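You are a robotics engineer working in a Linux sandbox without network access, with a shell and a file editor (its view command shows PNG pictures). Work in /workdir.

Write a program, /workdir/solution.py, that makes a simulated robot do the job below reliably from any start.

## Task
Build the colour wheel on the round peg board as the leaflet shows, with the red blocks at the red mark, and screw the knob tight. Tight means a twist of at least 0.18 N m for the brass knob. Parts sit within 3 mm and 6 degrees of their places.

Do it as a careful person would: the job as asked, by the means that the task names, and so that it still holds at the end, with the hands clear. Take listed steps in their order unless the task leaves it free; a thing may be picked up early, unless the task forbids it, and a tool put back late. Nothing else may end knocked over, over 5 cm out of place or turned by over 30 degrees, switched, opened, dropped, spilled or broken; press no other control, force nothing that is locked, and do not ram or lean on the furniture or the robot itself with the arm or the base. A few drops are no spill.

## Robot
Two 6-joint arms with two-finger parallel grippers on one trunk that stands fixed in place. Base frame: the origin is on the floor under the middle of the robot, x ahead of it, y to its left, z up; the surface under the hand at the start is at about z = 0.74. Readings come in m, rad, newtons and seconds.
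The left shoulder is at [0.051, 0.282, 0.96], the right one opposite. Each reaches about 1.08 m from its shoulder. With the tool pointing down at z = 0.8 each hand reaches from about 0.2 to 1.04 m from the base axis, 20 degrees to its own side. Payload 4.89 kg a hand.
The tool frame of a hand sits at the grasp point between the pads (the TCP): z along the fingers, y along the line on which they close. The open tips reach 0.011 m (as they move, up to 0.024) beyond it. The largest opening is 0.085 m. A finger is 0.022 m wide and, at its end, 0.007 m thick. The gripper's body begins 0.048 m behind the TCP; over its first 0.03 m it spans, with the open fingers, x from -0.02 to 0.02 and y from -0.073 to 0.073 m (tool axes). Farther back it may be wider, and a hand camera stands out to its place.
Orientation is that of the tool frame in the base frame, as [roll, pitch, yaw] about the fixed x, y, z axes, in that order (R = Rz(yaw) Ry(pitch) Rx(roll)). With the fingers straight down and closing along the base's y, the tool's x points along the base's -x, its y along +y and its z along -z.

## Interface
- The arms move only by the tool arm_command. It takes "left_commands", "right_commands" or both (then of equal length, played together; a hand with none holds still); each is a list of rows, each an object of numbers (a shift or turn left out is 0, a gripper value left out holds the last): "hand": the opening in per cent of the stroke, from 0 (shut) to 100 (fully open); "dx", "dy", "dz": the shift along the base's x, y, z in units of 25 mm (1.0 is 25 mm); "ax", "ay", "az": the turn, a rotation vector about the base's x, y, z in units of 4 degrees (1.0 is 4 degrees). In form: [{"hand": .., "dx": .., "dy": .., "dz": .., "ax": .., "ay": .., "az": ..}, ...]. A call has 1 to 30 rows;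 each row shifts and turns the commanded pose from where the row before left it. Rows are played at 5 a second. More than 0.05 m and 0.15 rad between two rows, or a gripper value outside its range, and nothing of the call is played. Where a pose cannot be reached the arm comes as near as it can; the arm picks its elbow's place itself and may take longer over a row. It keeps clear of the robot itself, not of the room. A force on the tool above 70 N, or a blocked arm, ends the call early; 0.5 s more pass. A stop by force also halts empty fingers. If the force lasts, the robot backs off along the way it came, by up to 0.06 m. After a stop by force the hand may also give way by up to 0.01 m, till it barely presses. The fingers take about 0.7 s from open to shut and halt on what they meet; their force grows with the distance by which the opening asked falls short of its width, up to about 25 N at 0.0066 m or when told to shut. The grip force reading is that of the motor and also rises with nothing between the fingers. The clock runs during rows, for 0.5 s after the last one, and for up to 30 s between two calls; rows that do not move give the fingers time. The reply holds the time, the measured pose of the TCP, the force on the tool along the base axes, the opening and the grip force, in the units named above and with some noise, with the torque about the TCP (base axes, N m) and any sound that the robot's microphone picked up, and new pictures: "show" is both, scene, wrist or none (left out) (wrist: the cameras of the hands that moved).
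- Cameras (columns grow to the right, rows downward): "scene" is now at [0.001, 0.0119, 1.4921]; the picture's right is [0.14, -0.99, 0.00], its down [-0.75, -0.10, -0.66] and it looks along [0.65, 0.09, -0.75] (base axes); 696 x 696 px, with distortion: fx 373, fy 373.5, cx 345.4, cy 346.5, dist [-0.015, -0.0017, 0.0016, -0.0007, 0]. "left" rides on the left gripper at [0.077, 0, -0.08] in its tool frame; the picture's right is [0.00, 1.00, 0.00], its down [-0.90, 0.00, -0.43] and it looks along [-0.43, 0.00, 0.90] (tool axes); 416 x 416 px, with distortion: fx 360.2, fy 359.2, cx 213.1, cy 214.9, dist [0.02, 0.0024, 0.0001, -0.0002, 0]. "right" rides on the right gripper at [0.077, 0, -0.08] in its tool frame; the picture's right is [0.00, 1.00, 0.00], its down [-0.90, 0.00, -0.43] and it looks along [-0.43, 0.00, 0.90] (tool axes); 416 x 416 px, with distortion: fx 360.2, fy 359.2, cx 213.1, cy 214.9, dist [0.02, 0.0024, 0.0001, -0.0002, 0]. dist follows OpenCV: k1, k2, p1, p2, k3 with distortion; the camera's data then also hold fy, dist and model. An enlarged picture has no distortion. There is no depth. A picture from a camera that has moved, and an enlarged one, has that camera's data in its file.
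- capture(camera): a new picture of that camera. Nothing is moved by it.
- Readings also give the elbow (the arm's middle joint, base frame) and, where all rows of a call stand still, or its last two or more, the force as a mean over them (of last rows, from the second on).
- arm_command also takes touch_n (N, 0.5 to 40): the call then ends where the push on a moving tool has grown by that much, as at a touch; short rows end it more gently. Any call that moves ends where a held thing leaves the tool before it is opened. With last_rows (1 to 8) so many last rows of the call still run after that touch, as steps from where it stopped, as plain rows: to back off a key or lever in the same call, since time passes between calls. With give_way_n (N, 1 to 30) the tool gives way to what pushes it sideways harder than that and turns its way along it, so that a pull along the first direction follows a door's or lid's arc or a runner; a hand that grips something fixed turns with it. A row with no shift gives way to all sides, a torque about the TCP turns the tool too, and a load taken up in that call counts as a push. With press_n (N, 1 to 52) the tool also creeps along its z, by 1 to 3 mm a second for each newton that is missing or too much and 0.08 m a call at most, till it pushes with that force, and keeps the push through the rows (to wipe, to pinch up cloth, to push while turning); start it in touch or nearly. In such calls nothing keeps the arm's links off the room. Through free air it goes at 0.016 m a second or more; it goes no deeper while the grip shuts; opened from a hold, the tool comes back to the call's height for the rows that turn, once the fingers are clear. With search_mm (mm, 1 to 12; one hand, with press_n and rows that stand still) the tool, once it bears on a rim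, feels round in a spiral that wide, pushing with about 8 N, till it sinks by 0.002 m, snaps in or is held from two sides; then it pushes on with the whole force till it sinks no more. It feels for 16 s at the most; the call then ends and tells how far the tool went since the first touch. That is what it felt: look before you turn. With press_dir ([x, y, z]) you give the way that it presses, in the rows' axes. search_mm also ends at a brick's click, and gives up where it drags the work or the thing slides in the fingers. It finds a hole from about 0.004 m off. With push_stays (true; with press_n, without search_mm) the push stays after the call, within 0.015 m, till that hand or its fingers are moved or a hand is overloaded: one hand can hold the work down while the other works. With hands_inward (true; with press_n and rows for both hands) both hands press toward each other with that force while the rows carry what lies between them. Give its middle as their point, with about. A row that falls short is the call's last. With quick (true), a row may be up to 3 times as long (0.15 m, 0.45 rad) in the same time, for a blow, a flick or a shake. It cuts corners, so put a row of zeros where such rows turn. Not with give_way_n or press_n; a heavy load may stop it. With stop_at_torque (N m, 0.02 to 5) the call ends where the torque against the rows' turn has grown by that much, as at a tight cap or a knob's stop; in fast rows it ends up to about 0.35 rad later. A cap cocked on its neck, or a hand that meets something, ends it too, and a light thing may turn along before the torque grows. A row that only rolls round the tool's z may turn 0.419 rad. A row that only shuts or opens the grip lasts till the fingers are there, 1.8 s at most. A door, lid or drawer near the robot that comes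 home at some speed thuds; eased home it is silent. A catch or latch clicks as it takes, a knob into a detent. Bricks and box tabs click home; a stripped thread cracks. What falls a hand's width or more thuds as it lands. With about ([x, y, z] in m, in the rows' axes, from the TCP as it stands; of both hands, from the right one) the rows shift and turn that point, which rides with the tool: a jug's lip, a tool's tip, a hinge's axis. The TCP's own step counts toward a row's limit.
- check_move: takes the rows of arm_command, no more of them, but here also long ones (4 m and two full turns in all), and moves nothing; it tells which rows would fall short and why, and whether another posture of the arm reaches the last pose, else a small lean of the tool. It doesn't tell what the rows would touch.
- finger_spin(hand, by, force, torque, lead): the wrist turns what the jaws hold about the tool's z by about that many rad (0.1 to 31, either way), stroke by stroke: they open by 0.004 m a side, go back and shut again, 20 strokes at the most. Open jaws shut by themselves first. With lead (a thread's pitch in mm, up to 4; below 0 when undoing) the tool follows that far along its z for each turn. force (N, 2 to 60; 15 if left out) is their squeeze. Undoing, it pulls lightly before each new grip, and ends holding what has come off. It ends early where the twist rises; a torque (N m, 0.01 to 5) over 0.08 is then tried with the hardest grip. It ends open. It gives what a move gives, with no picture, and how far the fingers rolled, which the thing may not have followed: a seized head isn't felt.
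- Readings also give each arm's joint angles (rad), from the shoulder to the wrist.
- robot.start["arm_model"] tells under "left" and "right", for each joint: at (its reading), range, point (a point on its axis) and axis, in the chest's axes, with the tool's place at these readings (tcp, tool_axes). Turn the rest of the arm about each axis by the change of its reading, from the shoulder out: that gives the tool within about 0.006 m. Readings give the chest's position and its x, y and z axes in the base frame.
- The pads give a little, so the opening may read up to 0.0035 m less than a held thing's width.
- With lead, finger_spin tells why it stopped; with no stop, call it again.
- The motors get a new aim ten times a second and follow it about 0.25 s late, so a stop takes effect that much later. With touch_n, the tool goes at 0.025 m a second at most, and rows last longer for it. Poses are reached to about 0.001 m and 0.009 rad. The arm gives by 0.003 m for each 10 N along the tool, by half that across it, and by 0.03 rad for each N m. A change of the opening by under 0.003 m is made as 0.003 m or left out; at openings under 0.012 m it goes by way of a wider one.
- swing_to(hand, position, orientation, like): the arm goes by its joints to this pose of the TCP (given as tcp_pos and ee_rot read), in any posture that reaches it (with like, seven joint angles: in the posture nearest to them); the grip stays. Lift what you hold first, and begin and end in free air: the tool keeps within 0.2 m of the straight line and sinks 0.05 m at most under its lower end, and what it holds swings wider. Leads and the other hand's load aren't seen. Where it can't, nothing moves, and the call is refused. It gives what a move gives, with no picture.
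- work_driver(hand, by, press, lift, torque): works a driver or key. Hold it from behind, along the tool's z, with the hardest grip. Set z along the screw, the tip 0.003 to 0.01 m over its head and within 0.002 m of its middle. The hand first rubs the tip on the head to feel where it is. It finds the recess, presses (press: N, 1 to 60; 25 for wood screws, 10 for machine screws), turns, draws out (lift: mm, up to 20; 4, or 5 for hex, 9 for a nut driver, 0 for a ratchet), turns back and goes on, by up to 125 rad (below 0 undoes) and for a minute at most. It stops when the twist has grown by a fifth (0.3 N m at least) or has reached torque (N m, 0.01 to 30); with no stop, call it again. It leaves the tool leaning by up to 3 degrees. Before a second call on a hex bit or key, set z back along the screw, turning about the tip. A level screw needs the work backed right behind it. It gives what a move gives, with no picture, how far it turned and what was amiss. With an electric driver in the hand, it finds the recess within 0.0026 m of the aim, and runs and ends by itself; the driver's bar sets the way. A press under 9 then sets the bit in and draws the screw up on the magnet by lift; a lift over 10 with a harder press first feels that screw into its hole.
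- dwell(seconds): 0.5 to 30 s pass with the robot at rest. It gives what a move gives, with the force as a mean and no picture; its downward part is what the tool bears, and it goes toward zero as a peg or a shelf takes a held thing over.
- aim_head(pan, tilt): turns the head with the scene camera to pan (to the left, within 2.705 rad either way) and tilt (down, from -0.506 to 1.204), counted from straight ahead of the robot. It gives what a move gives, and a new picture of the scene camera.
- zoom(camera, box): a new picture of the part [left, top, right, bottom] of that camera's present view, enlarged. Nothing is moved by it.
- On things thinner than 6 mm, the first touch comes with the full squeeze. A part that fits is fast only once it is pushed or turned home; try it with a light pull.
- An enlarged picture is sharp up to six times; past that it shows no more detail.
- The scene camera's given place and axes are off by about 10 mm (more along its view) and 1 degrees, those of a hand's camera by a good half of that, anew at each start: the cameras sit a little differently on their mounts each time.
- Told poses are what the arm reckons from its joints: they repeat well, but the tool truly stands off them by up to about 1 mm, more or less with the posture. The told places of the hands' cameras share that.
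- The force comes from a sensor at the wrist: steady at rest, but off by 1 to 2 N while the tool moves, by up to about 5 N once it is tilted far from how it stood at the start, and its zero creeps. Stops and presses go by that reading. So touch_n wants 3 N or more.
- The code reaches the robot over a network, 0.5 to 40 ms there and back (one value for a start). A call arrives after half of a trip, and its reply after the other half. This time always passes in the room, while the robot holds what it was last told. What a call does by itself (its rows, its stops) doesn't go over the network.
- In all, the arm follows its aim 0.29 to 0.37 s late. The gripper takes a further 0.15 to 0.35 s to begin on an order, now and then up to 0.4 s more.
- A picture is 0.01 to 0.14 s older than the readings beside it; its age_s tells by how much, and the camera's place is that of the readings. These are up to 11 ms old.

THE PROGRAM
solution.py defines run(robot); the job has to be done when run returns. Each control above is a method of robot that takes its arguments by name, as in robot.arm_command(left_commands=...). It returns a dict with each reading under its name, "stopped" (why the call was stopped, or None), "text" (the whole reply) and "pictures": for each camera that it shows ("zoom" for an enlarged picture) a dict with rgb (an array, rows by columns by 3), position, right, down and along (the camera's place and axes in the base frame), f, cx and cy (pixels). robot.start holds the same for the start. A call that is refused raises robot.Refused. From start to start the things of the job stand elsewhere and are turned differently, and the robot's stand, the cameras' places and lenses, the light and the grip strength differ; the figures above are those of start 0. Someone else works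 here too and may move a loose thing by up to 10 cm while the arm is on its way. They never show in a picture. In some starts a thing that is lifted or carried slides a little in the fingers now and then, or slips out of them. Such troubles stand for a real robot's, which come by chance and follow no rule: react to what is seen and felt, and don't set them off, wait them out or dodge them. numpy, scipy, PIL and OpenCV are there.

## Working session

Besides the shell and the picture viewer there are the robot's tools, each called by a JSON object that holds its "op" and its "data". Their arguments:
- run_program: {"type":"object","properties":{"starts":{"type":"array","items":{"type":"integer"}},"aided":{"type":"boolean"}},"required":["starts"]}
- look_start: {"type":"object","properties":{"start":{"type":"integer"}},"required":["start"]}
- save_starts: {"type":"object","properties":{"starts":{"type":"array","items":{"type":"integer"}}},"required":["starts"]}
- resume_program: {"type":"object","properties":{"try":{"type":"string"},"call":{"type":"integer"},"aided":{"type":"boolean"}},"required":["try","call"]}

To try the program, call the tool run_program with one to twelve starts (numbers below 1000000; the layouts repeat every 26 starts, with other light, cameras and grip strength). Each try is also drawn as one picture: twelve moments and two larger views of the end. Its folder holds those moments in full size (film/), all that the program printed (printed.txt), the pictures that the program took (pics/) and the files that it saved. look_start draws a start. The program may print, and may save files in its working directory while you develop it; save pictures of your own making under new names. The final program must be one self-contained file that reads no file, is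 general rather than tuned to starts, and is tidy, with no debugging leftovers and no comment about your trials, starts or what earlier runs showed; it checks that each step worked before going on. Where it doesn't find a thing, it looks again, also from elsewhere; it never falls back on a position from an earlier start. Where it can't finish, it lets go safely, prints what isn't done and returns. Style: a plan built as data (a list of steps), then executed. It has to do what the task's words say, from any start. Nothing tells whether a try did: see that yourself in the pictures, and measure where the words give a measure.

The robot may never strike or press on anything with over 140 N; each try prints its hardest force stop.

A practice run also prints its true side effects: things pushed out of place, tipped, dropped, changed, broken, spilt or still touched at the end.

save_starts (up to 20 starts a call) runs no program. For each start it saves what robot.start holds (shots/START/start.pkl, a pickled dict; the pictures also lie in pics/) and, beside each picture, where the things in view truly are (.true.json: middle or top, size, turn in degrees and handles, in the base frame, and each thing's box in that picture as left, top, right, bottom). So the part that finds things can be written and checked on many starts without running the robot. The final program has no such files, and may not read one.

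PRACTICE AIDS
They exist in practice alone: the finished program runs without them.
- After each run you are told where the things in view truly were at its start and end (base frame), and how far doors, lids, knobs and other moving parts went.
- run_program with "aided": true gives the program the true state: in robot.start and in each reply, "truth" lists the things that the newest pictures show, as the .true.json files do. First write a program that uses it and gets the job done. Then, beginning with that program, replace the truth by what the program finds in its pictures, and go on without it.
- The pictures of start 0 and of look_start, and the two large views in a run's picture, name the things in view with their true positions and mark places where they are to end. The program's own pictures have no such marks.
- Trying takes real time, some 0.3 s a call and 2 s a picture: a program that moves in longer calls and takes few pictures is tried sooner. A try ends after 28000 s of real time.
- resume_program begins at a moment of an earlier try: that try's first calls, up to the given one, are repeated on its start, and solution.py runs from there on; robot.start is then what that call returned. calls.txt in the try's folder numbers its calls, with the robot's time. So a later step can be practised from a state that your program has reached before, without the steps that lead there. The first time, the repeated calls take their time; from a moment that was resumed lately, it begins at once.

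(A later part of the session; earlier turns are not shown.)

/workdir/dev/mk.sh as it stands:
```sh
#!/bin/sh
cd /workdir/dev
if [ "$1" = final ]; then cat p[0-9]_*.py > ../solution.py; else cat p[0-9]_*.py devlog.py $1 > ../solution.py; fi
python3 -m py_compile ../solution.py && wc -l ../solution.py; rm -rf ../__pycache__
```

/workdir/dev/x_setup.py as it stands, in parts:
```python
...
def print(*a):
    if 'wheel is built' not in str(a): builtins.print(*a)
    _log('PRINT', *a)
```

View /workdir/pics/m.png

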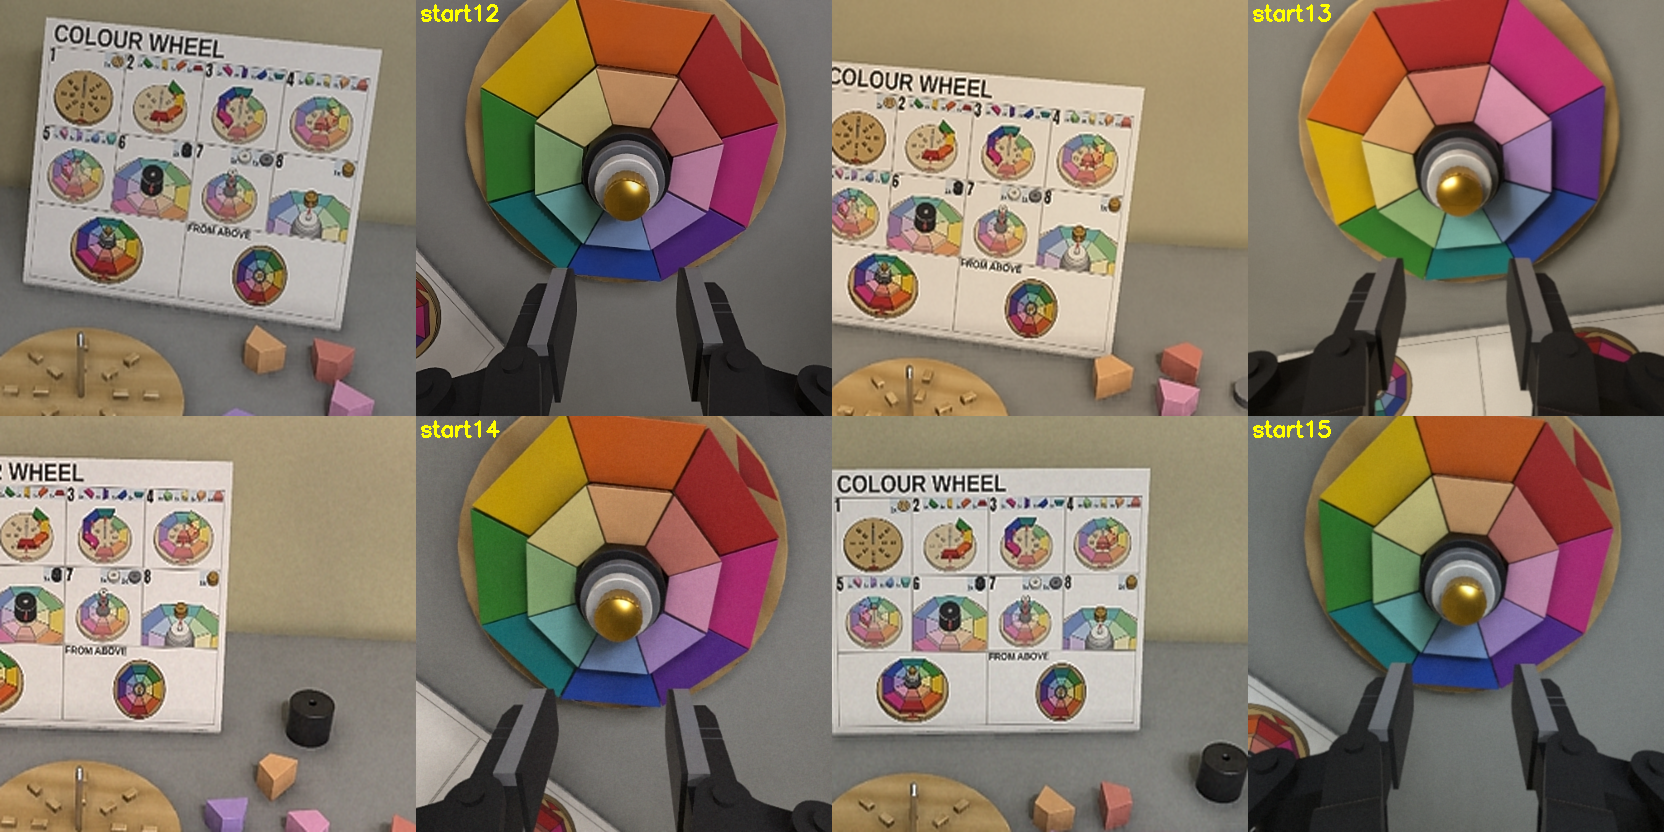

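```bash
cd /workdir; cat > solution.py <<'E'
import numpy as np
def run(robot):
    c=lambda *rows,**k: robot.arm_command(left_commands=list(rows),**k)
    r=robot.start; print(r['left_tcp_pos'],r['left_joint angles'],r['left_finger_gap'])
    print('rest',[c({})['left_torque'][2] for _ in range(8)])
    print('dwell',[robot.dwell(seconds=1)['left_torque'][2] for _ in range(3)])
    for k in range(2):
        c(*[{'az':2}]*11)
        r=c({'hand':0},show='wrist'); print('grip',r['left_gripper_force'],r['left_finger_gap'],r['left_torque'],r['left_force'])
        R=[c({'az':-.75}) for _ in range(29)]
        print([r['left_torque'][2] for r in R], R[-1]['left_force'])
        print([c({})['left_torque'][2] for _ in range(4)])
        r=c({'hand':44},show='wrist'); print('open',r['left_torque'])
E
```

```text
(no output)
```

{"op": "resume_program", "data": {"try": "030_start13", "call": 412}}

```text
start 13: the program ran to its end; ended at 912 s after 83 calls; force stops 0; side effects: none; picture: runs/031_start13/film.png
truly, at the start (base frame, m): round peg board middle [0.851, 0.131, 0.79], turned -98.0 degrees; deep red block middle [0.676, 0.351, 0.749], turned 107.0 degrees; deep orange block middle [0.766, 0.352, 0.749], turned -81.0 degrees; deep yellow block middle [0.948, 0.454, 0.749], turned 10.0 degrees; deep green block middle [0.84, 0.364, 0.749], turned 115.0 degrees; deep teal block middle [0.814, 0.475, 0.749], turned 62.0 degrees; deep blue block middle [0.645, 0.499, 0.749], turned 132.0 degrees; deep purple block middle [0.727, 0.5, 0.749], turned 86.0 degrees; deep pink block middle [0.969, 0.37, 0.749], turned -95.0 degrees; pale red block middle [0.999, -0.204, 0.755], turned 52.0 degrees; pale orange block middle [0.967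, -0.106, 0.755], turned 118.0 degrees; pale yellow block middle [0.676, -0.217, 0.755], turned -32.0 degrees; pale green block middle [0.757, -0.144, 0.755], turned 126.0 degrees; pale teal block middle [0.63, 0.028, 0.755], turned -56.0 degrees; pale blue block middle [0.647, -0.086, 0.755], turned -80.0 degrees; pale purple block middle [0.847, -0.057, 0.755], turned -69.0 degrees
truly, at the end (base frame, m): round peg board middle [0.849, 0.131, 0.79], turned -99.0 degrees; deep red block middle [0.768, 0.144, 0.769], turned 81.0 degrees; deep orange block middle [0.783, 0.083, 0.769], turned 126.0 degrees; deep yellow block middle [0.836, 0.05, 0.769], turned 171.0 degrees; deep green block middle [0.897, 0.065, 0.769], turned -144.0 degrees; deep teal block middle [0.929, 0.118, 0.769], turned -99.0 degrees; deep blue block middle [0.915, 0.179, 0.769], turned -54.0 degrees; deep purple block middle [0.862, 0.212, 0.769], turned -9.0 degrees; deep pink block middle [0.801, 0.197, 0.769], turned 36.0 degrees; pale red block middle [0.803, 0.138, 0.775], turned 81.0 degrees; pale orange block middle [0.812, 0.104, 0.775], turned 126.0 degrees; pale yellow block middle [0.841, 0.085, 0.775], turned 171.0 degrees; pale green block middle [0.876, 0.093, 0.775], turned -143.0 degrees; pale teal block middle [0.895, 0.124, 0.775], turned -99.0 degrees; pale blue block middle [0.887, 0.158, 0.775], turned -54.0 degrees; pale purple block middle [0.856, 0.177, 0.775], turned -9.0 degrees
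[0.8494, 0.1315, 0.8583] [0.194, 0.97, 0.0, 0.86, 1.834, 1.58, 0.201] 0.0389
rest [-0.01, 0.0, 0.0, -0.01, 0.01, 0.0, 0.0, 0.0]
dwell [0.0, 0.0, -0.01]
grip 20.0 0.0251 [0.19, 0.07, 0.0] [0.1, -1.2, -0.1]
[0.07, 0.12, 0.17, 0.2, 0.24, 0.23, 0.19, 0.16, 0.14, 0.12, 0.09, 0.07, 0.02, 0.11, 0.23, 0.25, 0.21, 0.13, 0.17, 0.12, 0.11, 0.08, 0.02, 0.06, 0.18, 0.11, 0.2, 0.17, 0.17] [-0.3, -0.9, -0.4]
[0.14, 0.09, 0.09, 0.03]
open [0.07, -0.1, -0.01]
grip 19.8 0.0259 [0.06, -0.06, 0.0] [0.5, -0.7, -0.3]
[0.1, 0.08, 0.07, 0.02, 0.13, 0.22, 0.23, 0.2, 0.18, 0.15, 0.11, 0.1, 0.07, 0.04, 0.07, 0.2, 0.23, 0.22, 0.21, 0.15, 0.13, 0.1, 0.07, 0.04, 0.04, 0.18, 0.24, 0.2, 0.2] [-0.6, -1.0, -0.1]
[0.2, 0.09, 0.05, 0.05]
open [0.18, -0.07, -0.01]
```

```bash
cd /workdir/dev; ./mk.sh >/dev/null; grep -B8 -A5 "insert False" ../runs/030_start12/log.txt | cut -c1-170; echo; grep -B8 -A5 "insert False" ../runs/030_start15/log.txt | cut -c1-170; grep -h -B3 "has slid" ../runs/030*/log.txt | grep "TAKE\|hold" | cut -c1-170
```

```text
[194 304s] TAKE deep pink block [1008.98  406.44  740.12] up+0 left -15/+0>-15/+0 w 75 to [0.93 0.42] cost 4 up+0
[202 313s]   hold True [-0.8   0.13 -0.67] mm [-0.11 -0.12 -0.15] deg gap 0.0751 sup 0.99
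[207 319s] TAKE deep pink block [928.7  419.46 740.12] up+0 left +15/+0>+15/+0 w 36 to [0.82 0.23] cost 1 up+0
[215 332s]   hold True [-0.04 -0.22 -0.36] mm [ 0.14  0.03 -0.02] deg gap 0.0364 sup 0.96
[215 332s]   board True [-0.05  0.21  0.3 ] mm [ 0.    0.   -0.16] deg sup 0.76 n 288
[217 333s] STOP arm_command stopped in row 9 (left hand): the force on the tool changed by as much as was asked; the commanded pose now li [[0.8257, 0.2353, 0.7987]]
[218 336s] STOP arm_command stopped in row 2 (left hand): it sank and bears again, or is held from two sides; the commanded pose is now th [[0.8242, 0.2317, 0.7982]]
[218 336s] TEXT ['the left tool went since the first touch: [-0.0016, -0.0036, -0.0003]']
[219 345s]   insert False 24.2 mm F [0.9, -0.1, -0.8] aim-tool [-0.14  0.03  0.  ] mm [ 0. -0.  0.] deg
[221 346s]   hold True [-0.05  0.14 -3.57] mm [0.25 0.06 0.11] deg gap 0.0364 sup 0.93
[221 346s]   board True [1.15 2.21 0.06] mm [0.   0.   0.53] deg sup 0.76 n 297
[223 350s]   insert True -0.1 mm F [1.0, -0.4, -0.1] aim-tool [-0.49  0.14  0.08] mm [-0.19  0.1  -0.07] deg
[226 353s]   board True [-0.05 -0.32 -0.03] mm [0.   0.   0.11] deg sup 0.83 n 534
[226 353s]   seat deep pink block True 1 sup 1.00 n 123 [-0.01  0.11  0.65  1.01 -0.28 -0.  ]

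[211 301s]   seat pale red block True 1 sup 0.99 n 107 [ 0.05 -0.03 -0.51 -0.22  0.19  0.22]
[211 301s] TAKE pale orange block [ 889.93 -148.75  740.98] up+0 right -35/+0>-35/+0 w 32 to [ 0.8  -0.01] cost 4 up+0
[219 313s]   hold True [-0.27  0.83 -5.1 ] mm [-2.41  0.06 -0.02] deg gap 0.032 sup 0.90
[219 313s]   board True [-0.3  -0.79  0.23] mm [ 0.    0.   -0.21] deg sup 0.86 n 257
[221 315s] STOP arm_command stopped in row 6 (right hand): the force on the tool changed by as much as was asked; the commanded pose now l [[0.7886, -0.0037, 0.8425]]
[222 316s] TEXT ['the right tool went since the first touch: [0.0014, -0.0013, -0.0019]']
[222 333s]   astray right [-0.57 -0.17  3.09] mm [ 0.22 -0.11  1.27] deg slack 108
[223 334s]   astray right [ 2.33 -0.37  3.15] mm [-0.57  0.23 -1.04] deg slack 107
[223 334s]   insert False 33.3 mm F [0.7, 0.9, -0.3] aim-tool [-0.  0. -0.] mm [-0. -0. -0.] deg
[225 336s]   hold True [-0.16 -7.46  0.9 ] mm [-13.66   0.07  -0.07] deg gap 0.032 sup 0.97
[225 336s]   board True [-0.01  0.17 -0.12] mm [0. 0. 0.] deg sup 0.80 n 237
[227 340s]   insert True 0.1 mm F [1.3, 0.8, 1.0] aim-tool [-0.42 -0.54  0.1 ] mm [ 0.    0.08 -0.05] deg
[230 344s]   board True [0.23 0.25 0.11] mm [0.   0.   0.12] deg sup 0.86 n 500
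[230 344s]   seat pale orange block True 1 sup 0.95 n 76 [ 0.29  0.02 -0.19  0.15  0.84 -0.02]
[353 576s] TAKE pale pink block [ 925.57 -120.58  740.12] up+0 right +15/+0>+15/+0 w 32 to [ 0.87 -0.07] cost 3 up+0
[361 588s]   hold True [-0.18 -0.54 -4.84] mm [-0.15  0.    0.02] deg gap 0.0319 sup 0.74
[211 346s] TAKE pale orange block [ 966.96 -106.24  741.06] up+0 right +25/+0>+25/+0 w 46 to [ 0.77 -0.06] cost 7 up+0
[219 358s]   hold True [ 0.03  0.17 -4.47] mm [ 0.12 -0.29 -0.03] deg gap 0.0464 sup 0.97
[287 445s] TAKE pale purple block [ 818.37 -157.55  740.98] up+0 right +0/+0>+0/+0 w 32 to [ 0.81 -0.16] cost 3 up+0
[296 460s]   hold True [ 0.03 -0.2  -4.94] mm [ 0.32  0.05 -0.05] deg gap 0.032 sup 0.99
```

```bash
cd /workdir/runs; grep -H "not where it was\|board False" */log.txt | cut -c1-150 | head -30; ls -d */ | wc -l; for f in 0[0-3]*/log.txt; do awk -v f=$f '/TAKE/{t=$4" "$5} /  lost/{if($4" "$5!=t) print f,$1,$4,$5,"during",t}' $f; done | head -30
```

```text
013_start1/log.txt:[428 626s] PRINT fit the white disc: the white disc is not where it was
014_start5/log.txt:[89 115s] PRINT deep orange block the deep orange block is not where it was
014_start5/log.txt:[177 227s] PRINT pale orange block the pale orange block is not where it was
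022_start32/log.txt:[537 764s] PRINT fit the pale teal block: the pale teal block is not where it was
022_start32/log.txt:[612 872s] PRINT fit the pale blue block: the pale blue block is not where it was
026_start34/log.txt:[243 359s]   board False [0. 0. 0.] mm [0. 0. 0.] deg sup 0.23 n 107
026_start34/log.txt:[732 1266s]   board False [0. 0. 0.] mm [0. 0. 0.] deg sup 0.05 n 15
026_start34/log.txt:[1025 1947s] PRINT fit the pale purple block: the pale purple block is not where it was
026_start34/log.txt:[1399 2488s] PRINT fit the black hub: the black hub is not where it was
026_start34/log.txt:[1578 2861s]   board False [-0.  0.  0.] mm [0. 0. 0.] deg sup 0.26 n 124
026_start34/log.txt:[1609 2929s]   board False [-0.  0.  0.] mm [0. 0. 0.] deg sup 0.33 n 179
027_start36/log.txt:[15 565s] PRINT fit the pale orange block: the pale orange block is not where it was
65
022_start32/log.txt [486 white disc during pale green
022_start32/log.txt [563 pale purple during pale teal
024_start28/log.txt [45 deep blue during deep yellow
024_start28/log.txt [53 deep purple during deep yellow
024_start28/log.txt [55 deep green during deep yellow
024_start28/log.txt [59 deep teal during deep yellow
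024_start28/log.txt [59 deep pink during deep yellow
024_start28/log.txt [85 pale purple during deep yellow
024_start28/log.txt [133 pale blue during deep yellow
024_start28/log.txt [152 pale yellow during deep yellow
024_start28/log.txt [152 pale green during deep yellow
024_start28/log.txt [152 pale teal during deep yellow
024_start28/log.txt [154 pale red during deep yellow
024_start28/log.txt [154 pale orange during deep yellow
024_start28/log.txt [154 pale pink during deep yellow
024_start28/log.txt [158 white disc during deep yellow
024_start28/log.txt [160 black hub during deep yellow
024_start28/log.txt [322 deep teal during deep yellow
026_start37/log.txt [342 pale purple during pale orange
026_start37/log.txt [480 pale purple during pale green
028_start55/log.txt [284 pale teal during pale red
```

```bash
cd /workdir/dev; ls; wc -l p*.py; awk 'length>120' p*.py | head; cat mk.sh
```

```text
a1.py
a2.py
a3.py
a4.py
a5.py
a6.py
b1.py
b10.py
b11.py
b12.py
b13.py
b14.py
b2.py
b3.py
b4.py
b5.py
b6.py
b7.py
b8.py
b9.py
c1.py
c2.py
c3.py
c4.py
c5.py
c6.py
c7.py
cal0cal.pkl
cal0calz.pkl
cal2cal.pkl
cal2calz.pkl
cal5cal.pkl
cal5calz.pkl
cal8cal.pkl
cal8calz.pkl
calr0.pkl
common.py
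d1.py
d10.py
d11.py
d2.py
d3.py
d4.py
d5.py
d6.py
d7.py
d8.py
d9.py
devlog.py
e1.py
e2.py
e3.py
e4.py
ends.py
f0.py
f1.py
f2.py
g1.py
g2.py
g3.py
h1.py
h2.py
h3.py
h4.py
h5.py
h6.py
h7.py
h8.py
lib0.py
mk.sh
mkres.py
mont.py
n1.py
old
p1_geometry.py
p2_vision.py
p3_things.py
p4_find.py
p5_world.py
p6_hand.py
p7_plan.py
p8_build.py
par.sh
rp.py
sm.py
sub.py
v0.py
x0.pkl
x_drop.py
x_res.py
x_setup.py
x_side.py
x_slip.py
x_well.py
  193 p1_geometry.py
  179 p2_vision.py
   86 p3_things.py
  217 p4_find.py
  221 p5_world.py
  229 p6_hand.py
  348 p7_plan.py
  476 p8_build.py
 1949 total
#!/bin/sh
cd /workdir/dev
if [ "$1" = final ]; then cat p[0-9]_*.py > ../solution.py; else cat p[0-9]_*.py devlog.py $1 > ../solution.py; fi
python3 -m py_compile ../solution.py && wc -l ../solution.py; rm -rf ../__pycache__
```

```bash
cd /workdir/dev; cat p1_geometry.py p2_vision.py p3_things.py
```

```text
"""Builds the colour wheel on the round peg board and screws the knob tight.

The left hand builds; the right hand fetches what the left one cannot reach.
Every part is found in the hand cameras' pictures by fitting its outline.
Lengths are in metres and angles in radians; a pose is a 4 x 4 matrix.
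"""
from contextlib import suppress
from dataclasses import dataclass
from functools import cache, cached_property
from itertools import product

import cv2
import numpy as np
from numpy.linalg import inv, norm
from scipy import ndimage
from scipy.spatial import ConvexHull, cKDTree
from scipy.spatial.distance import cdist
from scipy.spatial.transform import Rotation

MM = 0.001
DEG = np.pi / 180
UP = np.array([0.0, 0.0, 1.0])


# ---------------------------------------------------------------- geometry

def turn(vector):
    return cv2.Rodrigues(np.asarray(vector, float))[0]


def turns(vectors):
    return Rotation.from_rotvec(vectors).as_matrix()


def rotvec(matrix):
    return Rotation.from_matrix(matrix[:3, :3]).as_rotvec()


def pose(place=(0, 0, 0), axes=None):
    result = np.eye(4)
    result[:3, 3] = place
    if axes is not None:
        result[:3, :3] = axes
    return result


def flat(x, y, z, yaw=0.0):
    return pose((x, y, z), turn(yaw * UP))


def nudge(change):
    """The pose for a shift and a rotation vector."""
    return pose(change[:3], turn(change[3:6]))


def shifted(frame, shift):
    return pose(shift) @ frame


def raised(frame, height):
    return shifted(frame, height * UP)


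def backed(tool, distance):
    """The tool pose drawn back along its fingers."""
    return tool @ pose(-distance * UP)


def apply(frame, points):
    return points @ frame[:3, :3].T + frame[:3, 3]


def apply_each(frames, points):
    return points @ frames[:, :3, :3].transpose(0, 2, 1) + frames[:, None, :3, 3]


def laid(down):
    """The least turn that makes this direction point down."""
    return Rotation.align_vectors([-UP], [down])[0].as_matrix()


def unit(vectors):
    return vectors / np.maximum(norm(vectors, axis=-1, keepdims=True), 1e-12)


def heading(angle):
    return np.stack([np.cos(angle), np.sin(angle), np.zeros_like(angle)], -1)


def yaw_of(frame):
    return np.arctan2(frame[1, 0], frame[0, 0])


def tilt_of(frame):
    return np.arccos(np.clip(frame[2, 2], -1, 1))


def apart(a, b):
    """The level distance between two poses."""
    return norm(a[:2, 3] - b[:2, 3])


def near_to(points, others, distance):
    """Which points lie within this level distance of one of the others."""
    return cKDTree(others[:, :2]).query(points[:, :2], distance_upper_bound=distance)[0] < distance


class Solid:
    """A convex body. Each row of edges holds a point on an edge, the edge's direction
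    and the normals of the two faces that meet there; skin holds points all over it."""

    def __init__(self, corners, pitch=2 * MM):
        self.corners = np.asarray(corners, float)
        hull = ConvexHull(self.corners)
        self.planes = np.unique(hull.equations.round(6) + 0.0, axis=0)
        self.middle = (self.corners.min(0) + self.corners.max(0)) / 2
        self.radius = norm(self.corners - self.middle, axis=1).max()
        normals = hull.equations[:, :3]
        rows = []
        for i, others in enumerate(hull.neighbors):
            for k, j in enumerate(others):
                if i < j and normals[i] @ normals[j] < 0.9999:
                    ends = self.corners[np.delete(hull.simplices[i], k)]
                    rows.append(edge_rows(*ends, normals[i], normals[j], pitch))
        self.edges = np.concatenate(rows)
        spans = (np.linspace(a, b, 2 + int((b - a) / (4 * pitch)))
                 for a, b in zip(self.corners.min(0), self.corners.max(0)))
        grid = np.stack(np.meshgrid(*spans), -1).reshape(-1, 3)
        self.skin = np.vstack([self.edges[::2, 0], grid[abs(self.distance(grid)) < 0.1 * MM]])

    def distance(self, points):
        """How far the points lie outside; never more than they truly do."""
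        return (points @ self.planes[:, :3].T + self.planes[:, 3]).max(-1)

    def hides(self, eye, points, margin=0.0):
        """Which lines of sight from the eye to the points pass through the body."""
        start = self.planes[:, :3] @ eye + self.planes[:, 3] - margin
        rate = (points - eye) @ self.planes[:, :3].T
        share = -start / np.where(abs(rate) < 1e-9, 1e-9, rate)
        enter = np.where(rate <= -1e-9, share, 0).max(1)
        leave = np.where(rate > -1e-9, share, 1).min(1)
        return np.maximum(enter, 0) < np.minimum(leave, 1)

    def falls_on(self, down):
        """The normal of the face that lies under the middle."""
        rates = np.maximum(self.planes[:, :3] @ down, 1e-9)
        return self.planes[np.argmin(-(self.planes @ (*self.middle, 1)) / rates), :3]

    def posed(self, middles, axes, level):
        """The poses with these middles and axes, lifted where they would sink below the level."""
        frames = np.tile(np.eye(4), (len(axes), 1, 1))
        frames[:, :3, :3] = axes
        frames[:, :3, 3] = middles - axes @ self.middle
        frames[:, 2, 3] = np.maximum(frames[:, 2, 3], level - (axes[:, 2] @ self.corners.T).min(1))
        return frames


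def edge_rows(a, b, normal, other_normal, pitch):
    count = max(1, round(norm(b - a) / pitch))
    points = a + np.outer((np.arange(count) + 0.5) / count, b - a)
    return np.array([[p, unit(b - a), normal, other_normal] for p in points])


def moved_edges(frame, edges):
    return edges @ frame[:3, :3].T + np.outer((1, 0, 0, 0), frame[:3, 3])


def painted(corners, pitch=2 * MM):
    """The edge rows of a figure on a level face; its two normals are the same."""
    pairs = zip(corners, np.roll(corners, -1, 0))
    return np.concatenate([edge_rows(a, b, UP, UP, pitch) for a, b in pairs])


def ring(radius, z, sides=32):
    return radius * heading(np.arange(sides) * 2 * np.pi / sides) + z * UP


def lathe(profile, sides=32, pitch=2 * MM):
    """A round body from (radius, height) pairs in mm."""
    return Solid(np.vstack([ring(r * MM, z * MM, sides) for r, z in profile]), pitch)


def cuboid(low, high):
    """The corners of a box that is given in mm."""
    return np.array([(x, y, z) for x in (low[0], high[0]) for y in (low[1], high[1])
                     for z in (low[2], high[2])]) * MM


def wedge(depth, length, height):
    """An eighth of a ring, in mm. Its x points to the long side, away from the post."""
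    short = length - 2 * depth * np.tan(np.pi / 8)
    return Solid(np.array([(x, side * y, z) for x, y in ((depth / 2, length / 2), (-depth / 2, short / 2))
                           for side in (-1, 1) for z in (0, height)]) * MM)


# ---------------------------------------------------------------- pictures

class View:
    """A picture, the place of its camera and the robot's own bodies in front of it."""

    def __init__(self, picture, mount, screens=(), white=0j):
        self.rgb = picture["rgb"].astype(np.float32)
        u, _, v = np.linalg.svd(np.array([picture[k] for k in ("right", "down", "along")]).T)
        self.told = pose(picture["position"], u @ v)
        self.frame = self.told @ mount
        self.focal = np.array([picture["f"], picture.get("fy", picture["f"])])
        self.centre = np.array([picture["cx"], picture["cy"]])
        self.bend = np.asarray(picture.get("dist", np.zeros(5)), float)
        self.screens = list(screens)
        self.white = white
        logs = np.log(self.rgb + 100)
        self.contrast = 170 * (logs - 0.6 * logs.mean(2, keepdims=True))
        self.logs = np.log(cv2.GaussianBlur(self.rgb, (0, 0), 1.0) + 6)
        slopes = np.diff(cv2.GaussianBlur(self.contrast, (0, 0), 1.0), axis=0)
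        self.grain = max(1.0, 3 * np.median(norm(slopes, axis=-1)))

    @property
    def eye(self):
        return self.frame[:3, 3]

    @cached_property
    def uncovered(self):
        """Which pixels the hand leaves free."""
        mask = np.pad(np.ones(np.subtract(self.rgb.shape[:2], 2), np.uint8), 1)
        for solid, frame in self.screens:
            cv2.fillConvexPoly(mask, self.outline(solid, frame), 0)
        return cv2.erode(mask, np.ones((5, 5))) > 0

    def remounted(self, mount):
        self.frame = self.told @ mount
        return self

    def tint(self, logs):
        """Colours as complex numbers: the angle is the hue, the size its strength."""
        return logs @ np.exp(2j * np.pi / 3 * np.arange(3)) - self.white

    def colours(self, points):
        """The brightness and the tint with which these points show."""
        logs = sample(self.logs, self.project(points))
        return logs.mean(-1), self.tint(logs)

    def outline(self, solid, frame):
        return cv2.convexHull(self.project(apply(frame, solid.corners)).round().astype(np.int32))

    def pixels(self, points):
        """Where points that are given in the camera's frame show in the picture."""
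        depth = np.maximum(points[..., 2], 0.01)
        x, y = np.clip(points[..., 0] / depth, -2, 2), np.clip(points[..., 1] / depth, -2, 2)
        k1, k2, p1, p2 = self.bend[:4]
        r = x * x + y * y
        gain = 1 + r * (k1 + r * k2)
        return np.stack([x * gain + 2 * p1 * x * y + p2 * (r + 2 * x * x),
                         y * gain + 2 * p2 * x * y + p1 * (r + 2 * y * y)], -1) * self.focal + self.centre

    def project(self, points):
        return self.pixels(apply(inv(self.frame), points))

    def inside(self, pixels, border=0):
        return ((pixels >= border) & (pixels <= len(self.rgb) - 1 - border)).all(-1)

    def faces(self, points):
        """Whether the camera is near enough to the points, and high enough over them, to judge them."""
        return (norm(self.eye - points, axis=-1) < 0.45) & (unit(self.eye - points)[..., 2] > 0.65)

    def sees(self, points, bodies=(), border=3):
        """Which points lie in the picture and behind neither the hand nor the bodies."""
        seen = self.inside(self.project(points), border)
        for group, margin in ((self.screens, 2.5 * MM), (bodies, -0.4 * MM)):
            for solid, frame in group:
                back = inv(frame)
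                seen[seen] = ~solid.hides(apply(back, self.eye), apply(back, points[seen]), margin)
        return seen


def sample(image, pixels):
    """The image's values between its pixels."""
    rows = pixels.reshape(len(pixels), -1, 2).astype(np.float32)
    values = cv2.remap(image, rows[..., 0], rows[..., 1], cv2.INTER_LINEAR, borderMode=cv2.BORDER_REPLICATE)
    return values.reshape(*pixels.shape[:-1], -1)


def visible_edges(view, edges, frame, bodies=()):
    """The edge points that should show, their pixels and the edges' normals in the picture."""
    sight = unit(apply(inv(frame), view.eye) - edges[:, 0])
    one, other = (edges[:, 2] * sight).sum(1), (edges[:, 3] * sight).sum(1)
    bend = (edges[:, 2] * edges[:, 3]).sum(1)
    crease = (np.minimum(one, other) > 0.12) & ((bend < 0.8) | (bend > 0.9999))
    edges = edges[((one > 0) != (other > 0)) | crease]
    edges = edges[view.sees(apply(frame, edges[:, 0]), bodies, border=6)]
    pixels = view.project(apply(frame, edges[:, 0]))
    along = unit(view.project(apply(frame, edges[:, 0] + 0.1 * MM * edges[:, 1])) - pixels)
    return edges[:, 0], pixels, along[:, ::-1] * (1, -1)


def nearest_steps(view, pixels, normals, reach):
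    """How far along each normal the clearest step in colour lies, and how clear it is."""
    if not len(pixels):
        return np.zeros(0), np.zeros(0)
    offsets = np.arange(-np.ceil(reach) - 1.5, np.ceil(reach) + 1.6, 0.5)
    along = normals[:, ::-1] * (-1, 1)
    grid = (pixels[:, None, None] + offsets[:, None, None] * normals[:, None, None]
            + np.arange(-2, 3)[:, None] * along[:, None, None])
    profile = sample(view.contrast, grid).mean(2)
    slope = norm(profile[:, 4:] + profile[:, 3:-1] - profile[:, 1:-3] - profile[:, :-4], axis=-1) / 3
    before, here, after, offsets = slope[:, :-2], slope[:, 1:-1], slope[:, 2:], offsets[3:-3]
    peaks = here * (here >= before) * (here > after)
    best = np.argmax(np.sqrt(peaks) / (1 + 0.5 * (offsets / reach) ** 2), 1)
    a, b, c, strength = (values[np.arange(len(best)), best] for values in (before, here, after, peaks))
    return offsets[best] + np.clip(0.25 * (a - c) / np.minimum(a - 2 * b + c, -1e-6), -0.25, 0.25), strength


@dataclass
class Fit:
    values: np.ndarray
    count: int              # the edge points that lie within a pixel of a step in colour
    support: float          # their share of all that should show
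    rough_support: float    # the share within two pixels
    frame: np.ndarray = None


def fit_edges(scenes, place, spreads, reaches):
    """Adjusts some values until the models' edges lie on those of the pictures.

    A scene is (view, edges, bodies in the way). place(values) gives a camera
    pose and a model pose for each scene. spreads tells how far each value is
    expected to lie from zero, and reaches how far, in pixels, each round looks.
    """
    spreads = np.asarray(spreads, float)
    values = np.zeros(len(spreads))
    for reach in reaches:
        found = []
        for (view, edges, bodies), (camera, frame) in zip(scenes, place(values)):
            view.frame = camera
            points, pixels, normals = visible_edges(view, edges, frame, bodies)
            offsets, strength = nearest_steps(view, pixels, normals, reach)
            found.append((view, points, pixels + offsets[:, None] * normals, normals, strength / view.grain))
        trust = np.clip(np.concatenate([item[-1] for item in found]) - 0.7, 0, 3) / 3

        def misses(trial):
            return np.concatenate([((view.pixels(apply(inv(camera) @ frame, points)) - pixels) * normals).sum(1)
                                   for (view, points, pixels, normals, _), (camera, frame)
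                                   in zip(found, place(trial))])

        miss = misses(values)
        slopes = np.stack([misses(values + step) - miss for step in np.diag(spreads) * 0.01], 1) * 100
        scale, change = max(0.45, reach / 4), np.zeros(len(values))
        for width in (3, 2, 1, 1, 1):
            weights = trust / (1 + ((miss + slopes @ change) / (width * scale)) ** 2) ** 2 / (3 * scale) ** 2
            change = -np.linalg.solve((slopes.T * weights) @ slopes + np.eye(len(values)),
                                      (slopes.T * weights) @ miss + values / spreads)
        values = values + change * spreads
    for (view, _, _), (camera, _) in zip(scenes, place(values)):
        view.frame = camera
    close, near = (np.count_nonzero((abs(miss + slopes @ change) < limit) & (trust > 0.1)) for limit in (1, 2))
    return Fit(values, close, close / max(len(trust), 1), near / max(len(trust), 1))


def fit_pose(views, edges, guess, spreads, reaches, bodies=(), pivot=None):
    """Fits one model's pose. The spreads are for shifts and turns in the pivot's frame, or its own."""
    free = np.flatnonzero(spreads)
    cameras = [view.frame for view in views]
    pivot = guess if pivot is None else pivot

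    def moved(values):
        change = np.zeros(6)
        change[free] = values
        return pivot @ nudge(change) @ inv(pivot) @ guess

    fit = fit_edges([(view, edges, bodies) for view in views],
                    lambda values: [(camera, moved(values)) for camera in cameras], np.asarray(spreads)[free], reaches)
    fit.frame = moved(fit.values)
    return fit


# ---------------------------------------------------------------- the kit

TABLE_GUESS = 0.74
BOARD_RADIUS = 120 * MM
BOARD_HEIGHT = 20 * MM
POST_HEIGHT = 80 * MM
THREAD_LENGTH = 7.5 * MM    # how far the knob goes down as it is screwed tight

# The board's frame lies on its top at the post, with x toward the red mark.
BOARD = lathe([(120, -20), (120, -2), (118, 0)], sides=36, pitch=3 * MM)
POST = lathe([(4, 0), (4, 78), (2.8, 80)], sides=12)
PEG = Solid(np.vstack([cuboid((-9, -5, 0), (9, 5, 6.5)), cuboid((-7.5, -3.5, 7), (7.5, 3.5, 8))]))
MARK = np.array([(101, 0, 0), (114, -26, 0), (117, 0, 0), (114, 26, 0)]) * MM
RIM_AND_MARK = np.concatenate([BOARD.edges[np.isclose(BOARD.edges[:, 0, 2], -2 * MM)], painted(MARK, MM)])
PEG_TOP = PEG.edges[PEG.edges[:, 0, 2] > 6.4 * MM]
WOOD_HUES = (27, 57)


@dataclass(eq=False)
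class Kind:
    """A shape of part; its frame lies in the middle of its underside."""
    solid: Solid
    floor: float            # how near to its underside the fingertips may come
    strengths: tuple        # the range of its colour's strength
    shades: tuple = None    # for a bored part, the range of its brightness against the table's
    is_round: bool = True

    def __post_init__(self):
        self.width, _, self.height = np.ptp(self.solid.corners, axis=0)
        self.top_edges = self.solid.edges[np.isclose(self.solid.edges[:, 0, 2], self.height)]
        self.is_bored = self.shades is not None
        self.flip = nudge((0, 0, self.height, np.pi, 0, 0))
        # The faces on which it can lie, as their normals with the underside first.
        sides = ring(1, 0, 12) if self.is_round else [n for n in self.solid.planes[:, :3] if abs(n[2]) < 0.5]
        self.faces = np.array([-UP, UP, *sides])
        # The middle of the mouth of each socket or bore, and four points around it.
        mouth = np.vstack([(0, 0, 0), ring(9 * MM, 0, 4) * (1 if self.is_round else 1.4, 1, 0)])
        self.mouths = [(-UP, mouth), (UP, mouth + self.height * UP)][:1 + self.is_bored]


DEEP = Kind(wedge(36, 81.3, 18), 9.5 * MM, strengths=(0.5, 9), is_round=False)
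PALE = Kind(wedge(32, 50, 31), 21.5 * MM, strengths=(0.14, 0.72), is_round=False)
HUB = Kind(lathe([(28.5, 0), (28.5, 45.5)]), 34 * MM, strengths=(0, 0.25), shades=(0, 0.7))
GREY = Kind(lathe([(24, 0), (24, 11)]), 2.5 * MM, strengths=(0, 0.25), shades=(0.65, 1.25))
WHITE = Kind(lathe([(19, 0), (19, 11)]), 2.5 * MM, strengths=(0, 0.25), shades=(1.15, 9))
KNOB = Kind(lathe([(12.8, 0), (12.8, 12), (11.8, 15.3), (8.5, 18.2), (3.5, 19.8)], sides=48), 4 * MM,
            strengths=(0.75, 9))

# The leaflet's colours, anticlockwise from the red mark, with their ranges of hue in degrees.
WHEEL = {"red": (-16, 20), "orange": (20, 44), "yellow": (44, 70), "green": (86, 132),
         "teal": (162, 198), "blue": (200, 238), "purple": (250, 292), "pink": (296, 340)}
RINGS = {"deep": (DEEP, 82 * MM), "pale": (PALE, 46 * MM)}
# What goes on the post, with its hues and with its height over the board when it is put on.
STACK = {"black hub": (HUB, None, 0), "grey disc": (GREY, None, 45.5 * MM), "white disc": (WHITE, None, 56.5 * MM),
         "brass knob": (KNOB, (35, 63), 68 * MM + THREAD_LENGTH)}


@dataclass(eq=False)
class Part:
    name: str
    kind: Kind
    hues: tuple
    seat: np.ndarray            # its place in the board's frame
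    frame: np.ndarray = None    # where it lies loose, if that is known
    last_seen: np.ndarray = None
    seated: bool = False
    failures: int = 0

    def middle(self, frame):
        return apply(frame, self.kind.solid.middle)

    def strays(self, frame, other):
        """The farthest that one of its corners lies from where it would be at the other pose."""
        corners = self.kind.solid.corners
        return norm(apply(frame, corners) - apply(other, corners), axis=1).max()

    def lose(self, frame):
        self.frame, self.last_seen, self.seated = None, self.middle(frame), False


def kit():
    blocks = [Part(f"{shade} {colour} block", kind, hues, flat(0, 0, 0, k * np.pi / 4) @ pose((radius, 0, 0)))
              for shade, (kind, radius) in RINGS.items() for k, (colour, hues) in enumerate(WHEEL.items())]
    return blocks + [Part(name, kind, hues, pose(height * UP)) for name, (kind, hues, height) in STACK.items()]
```

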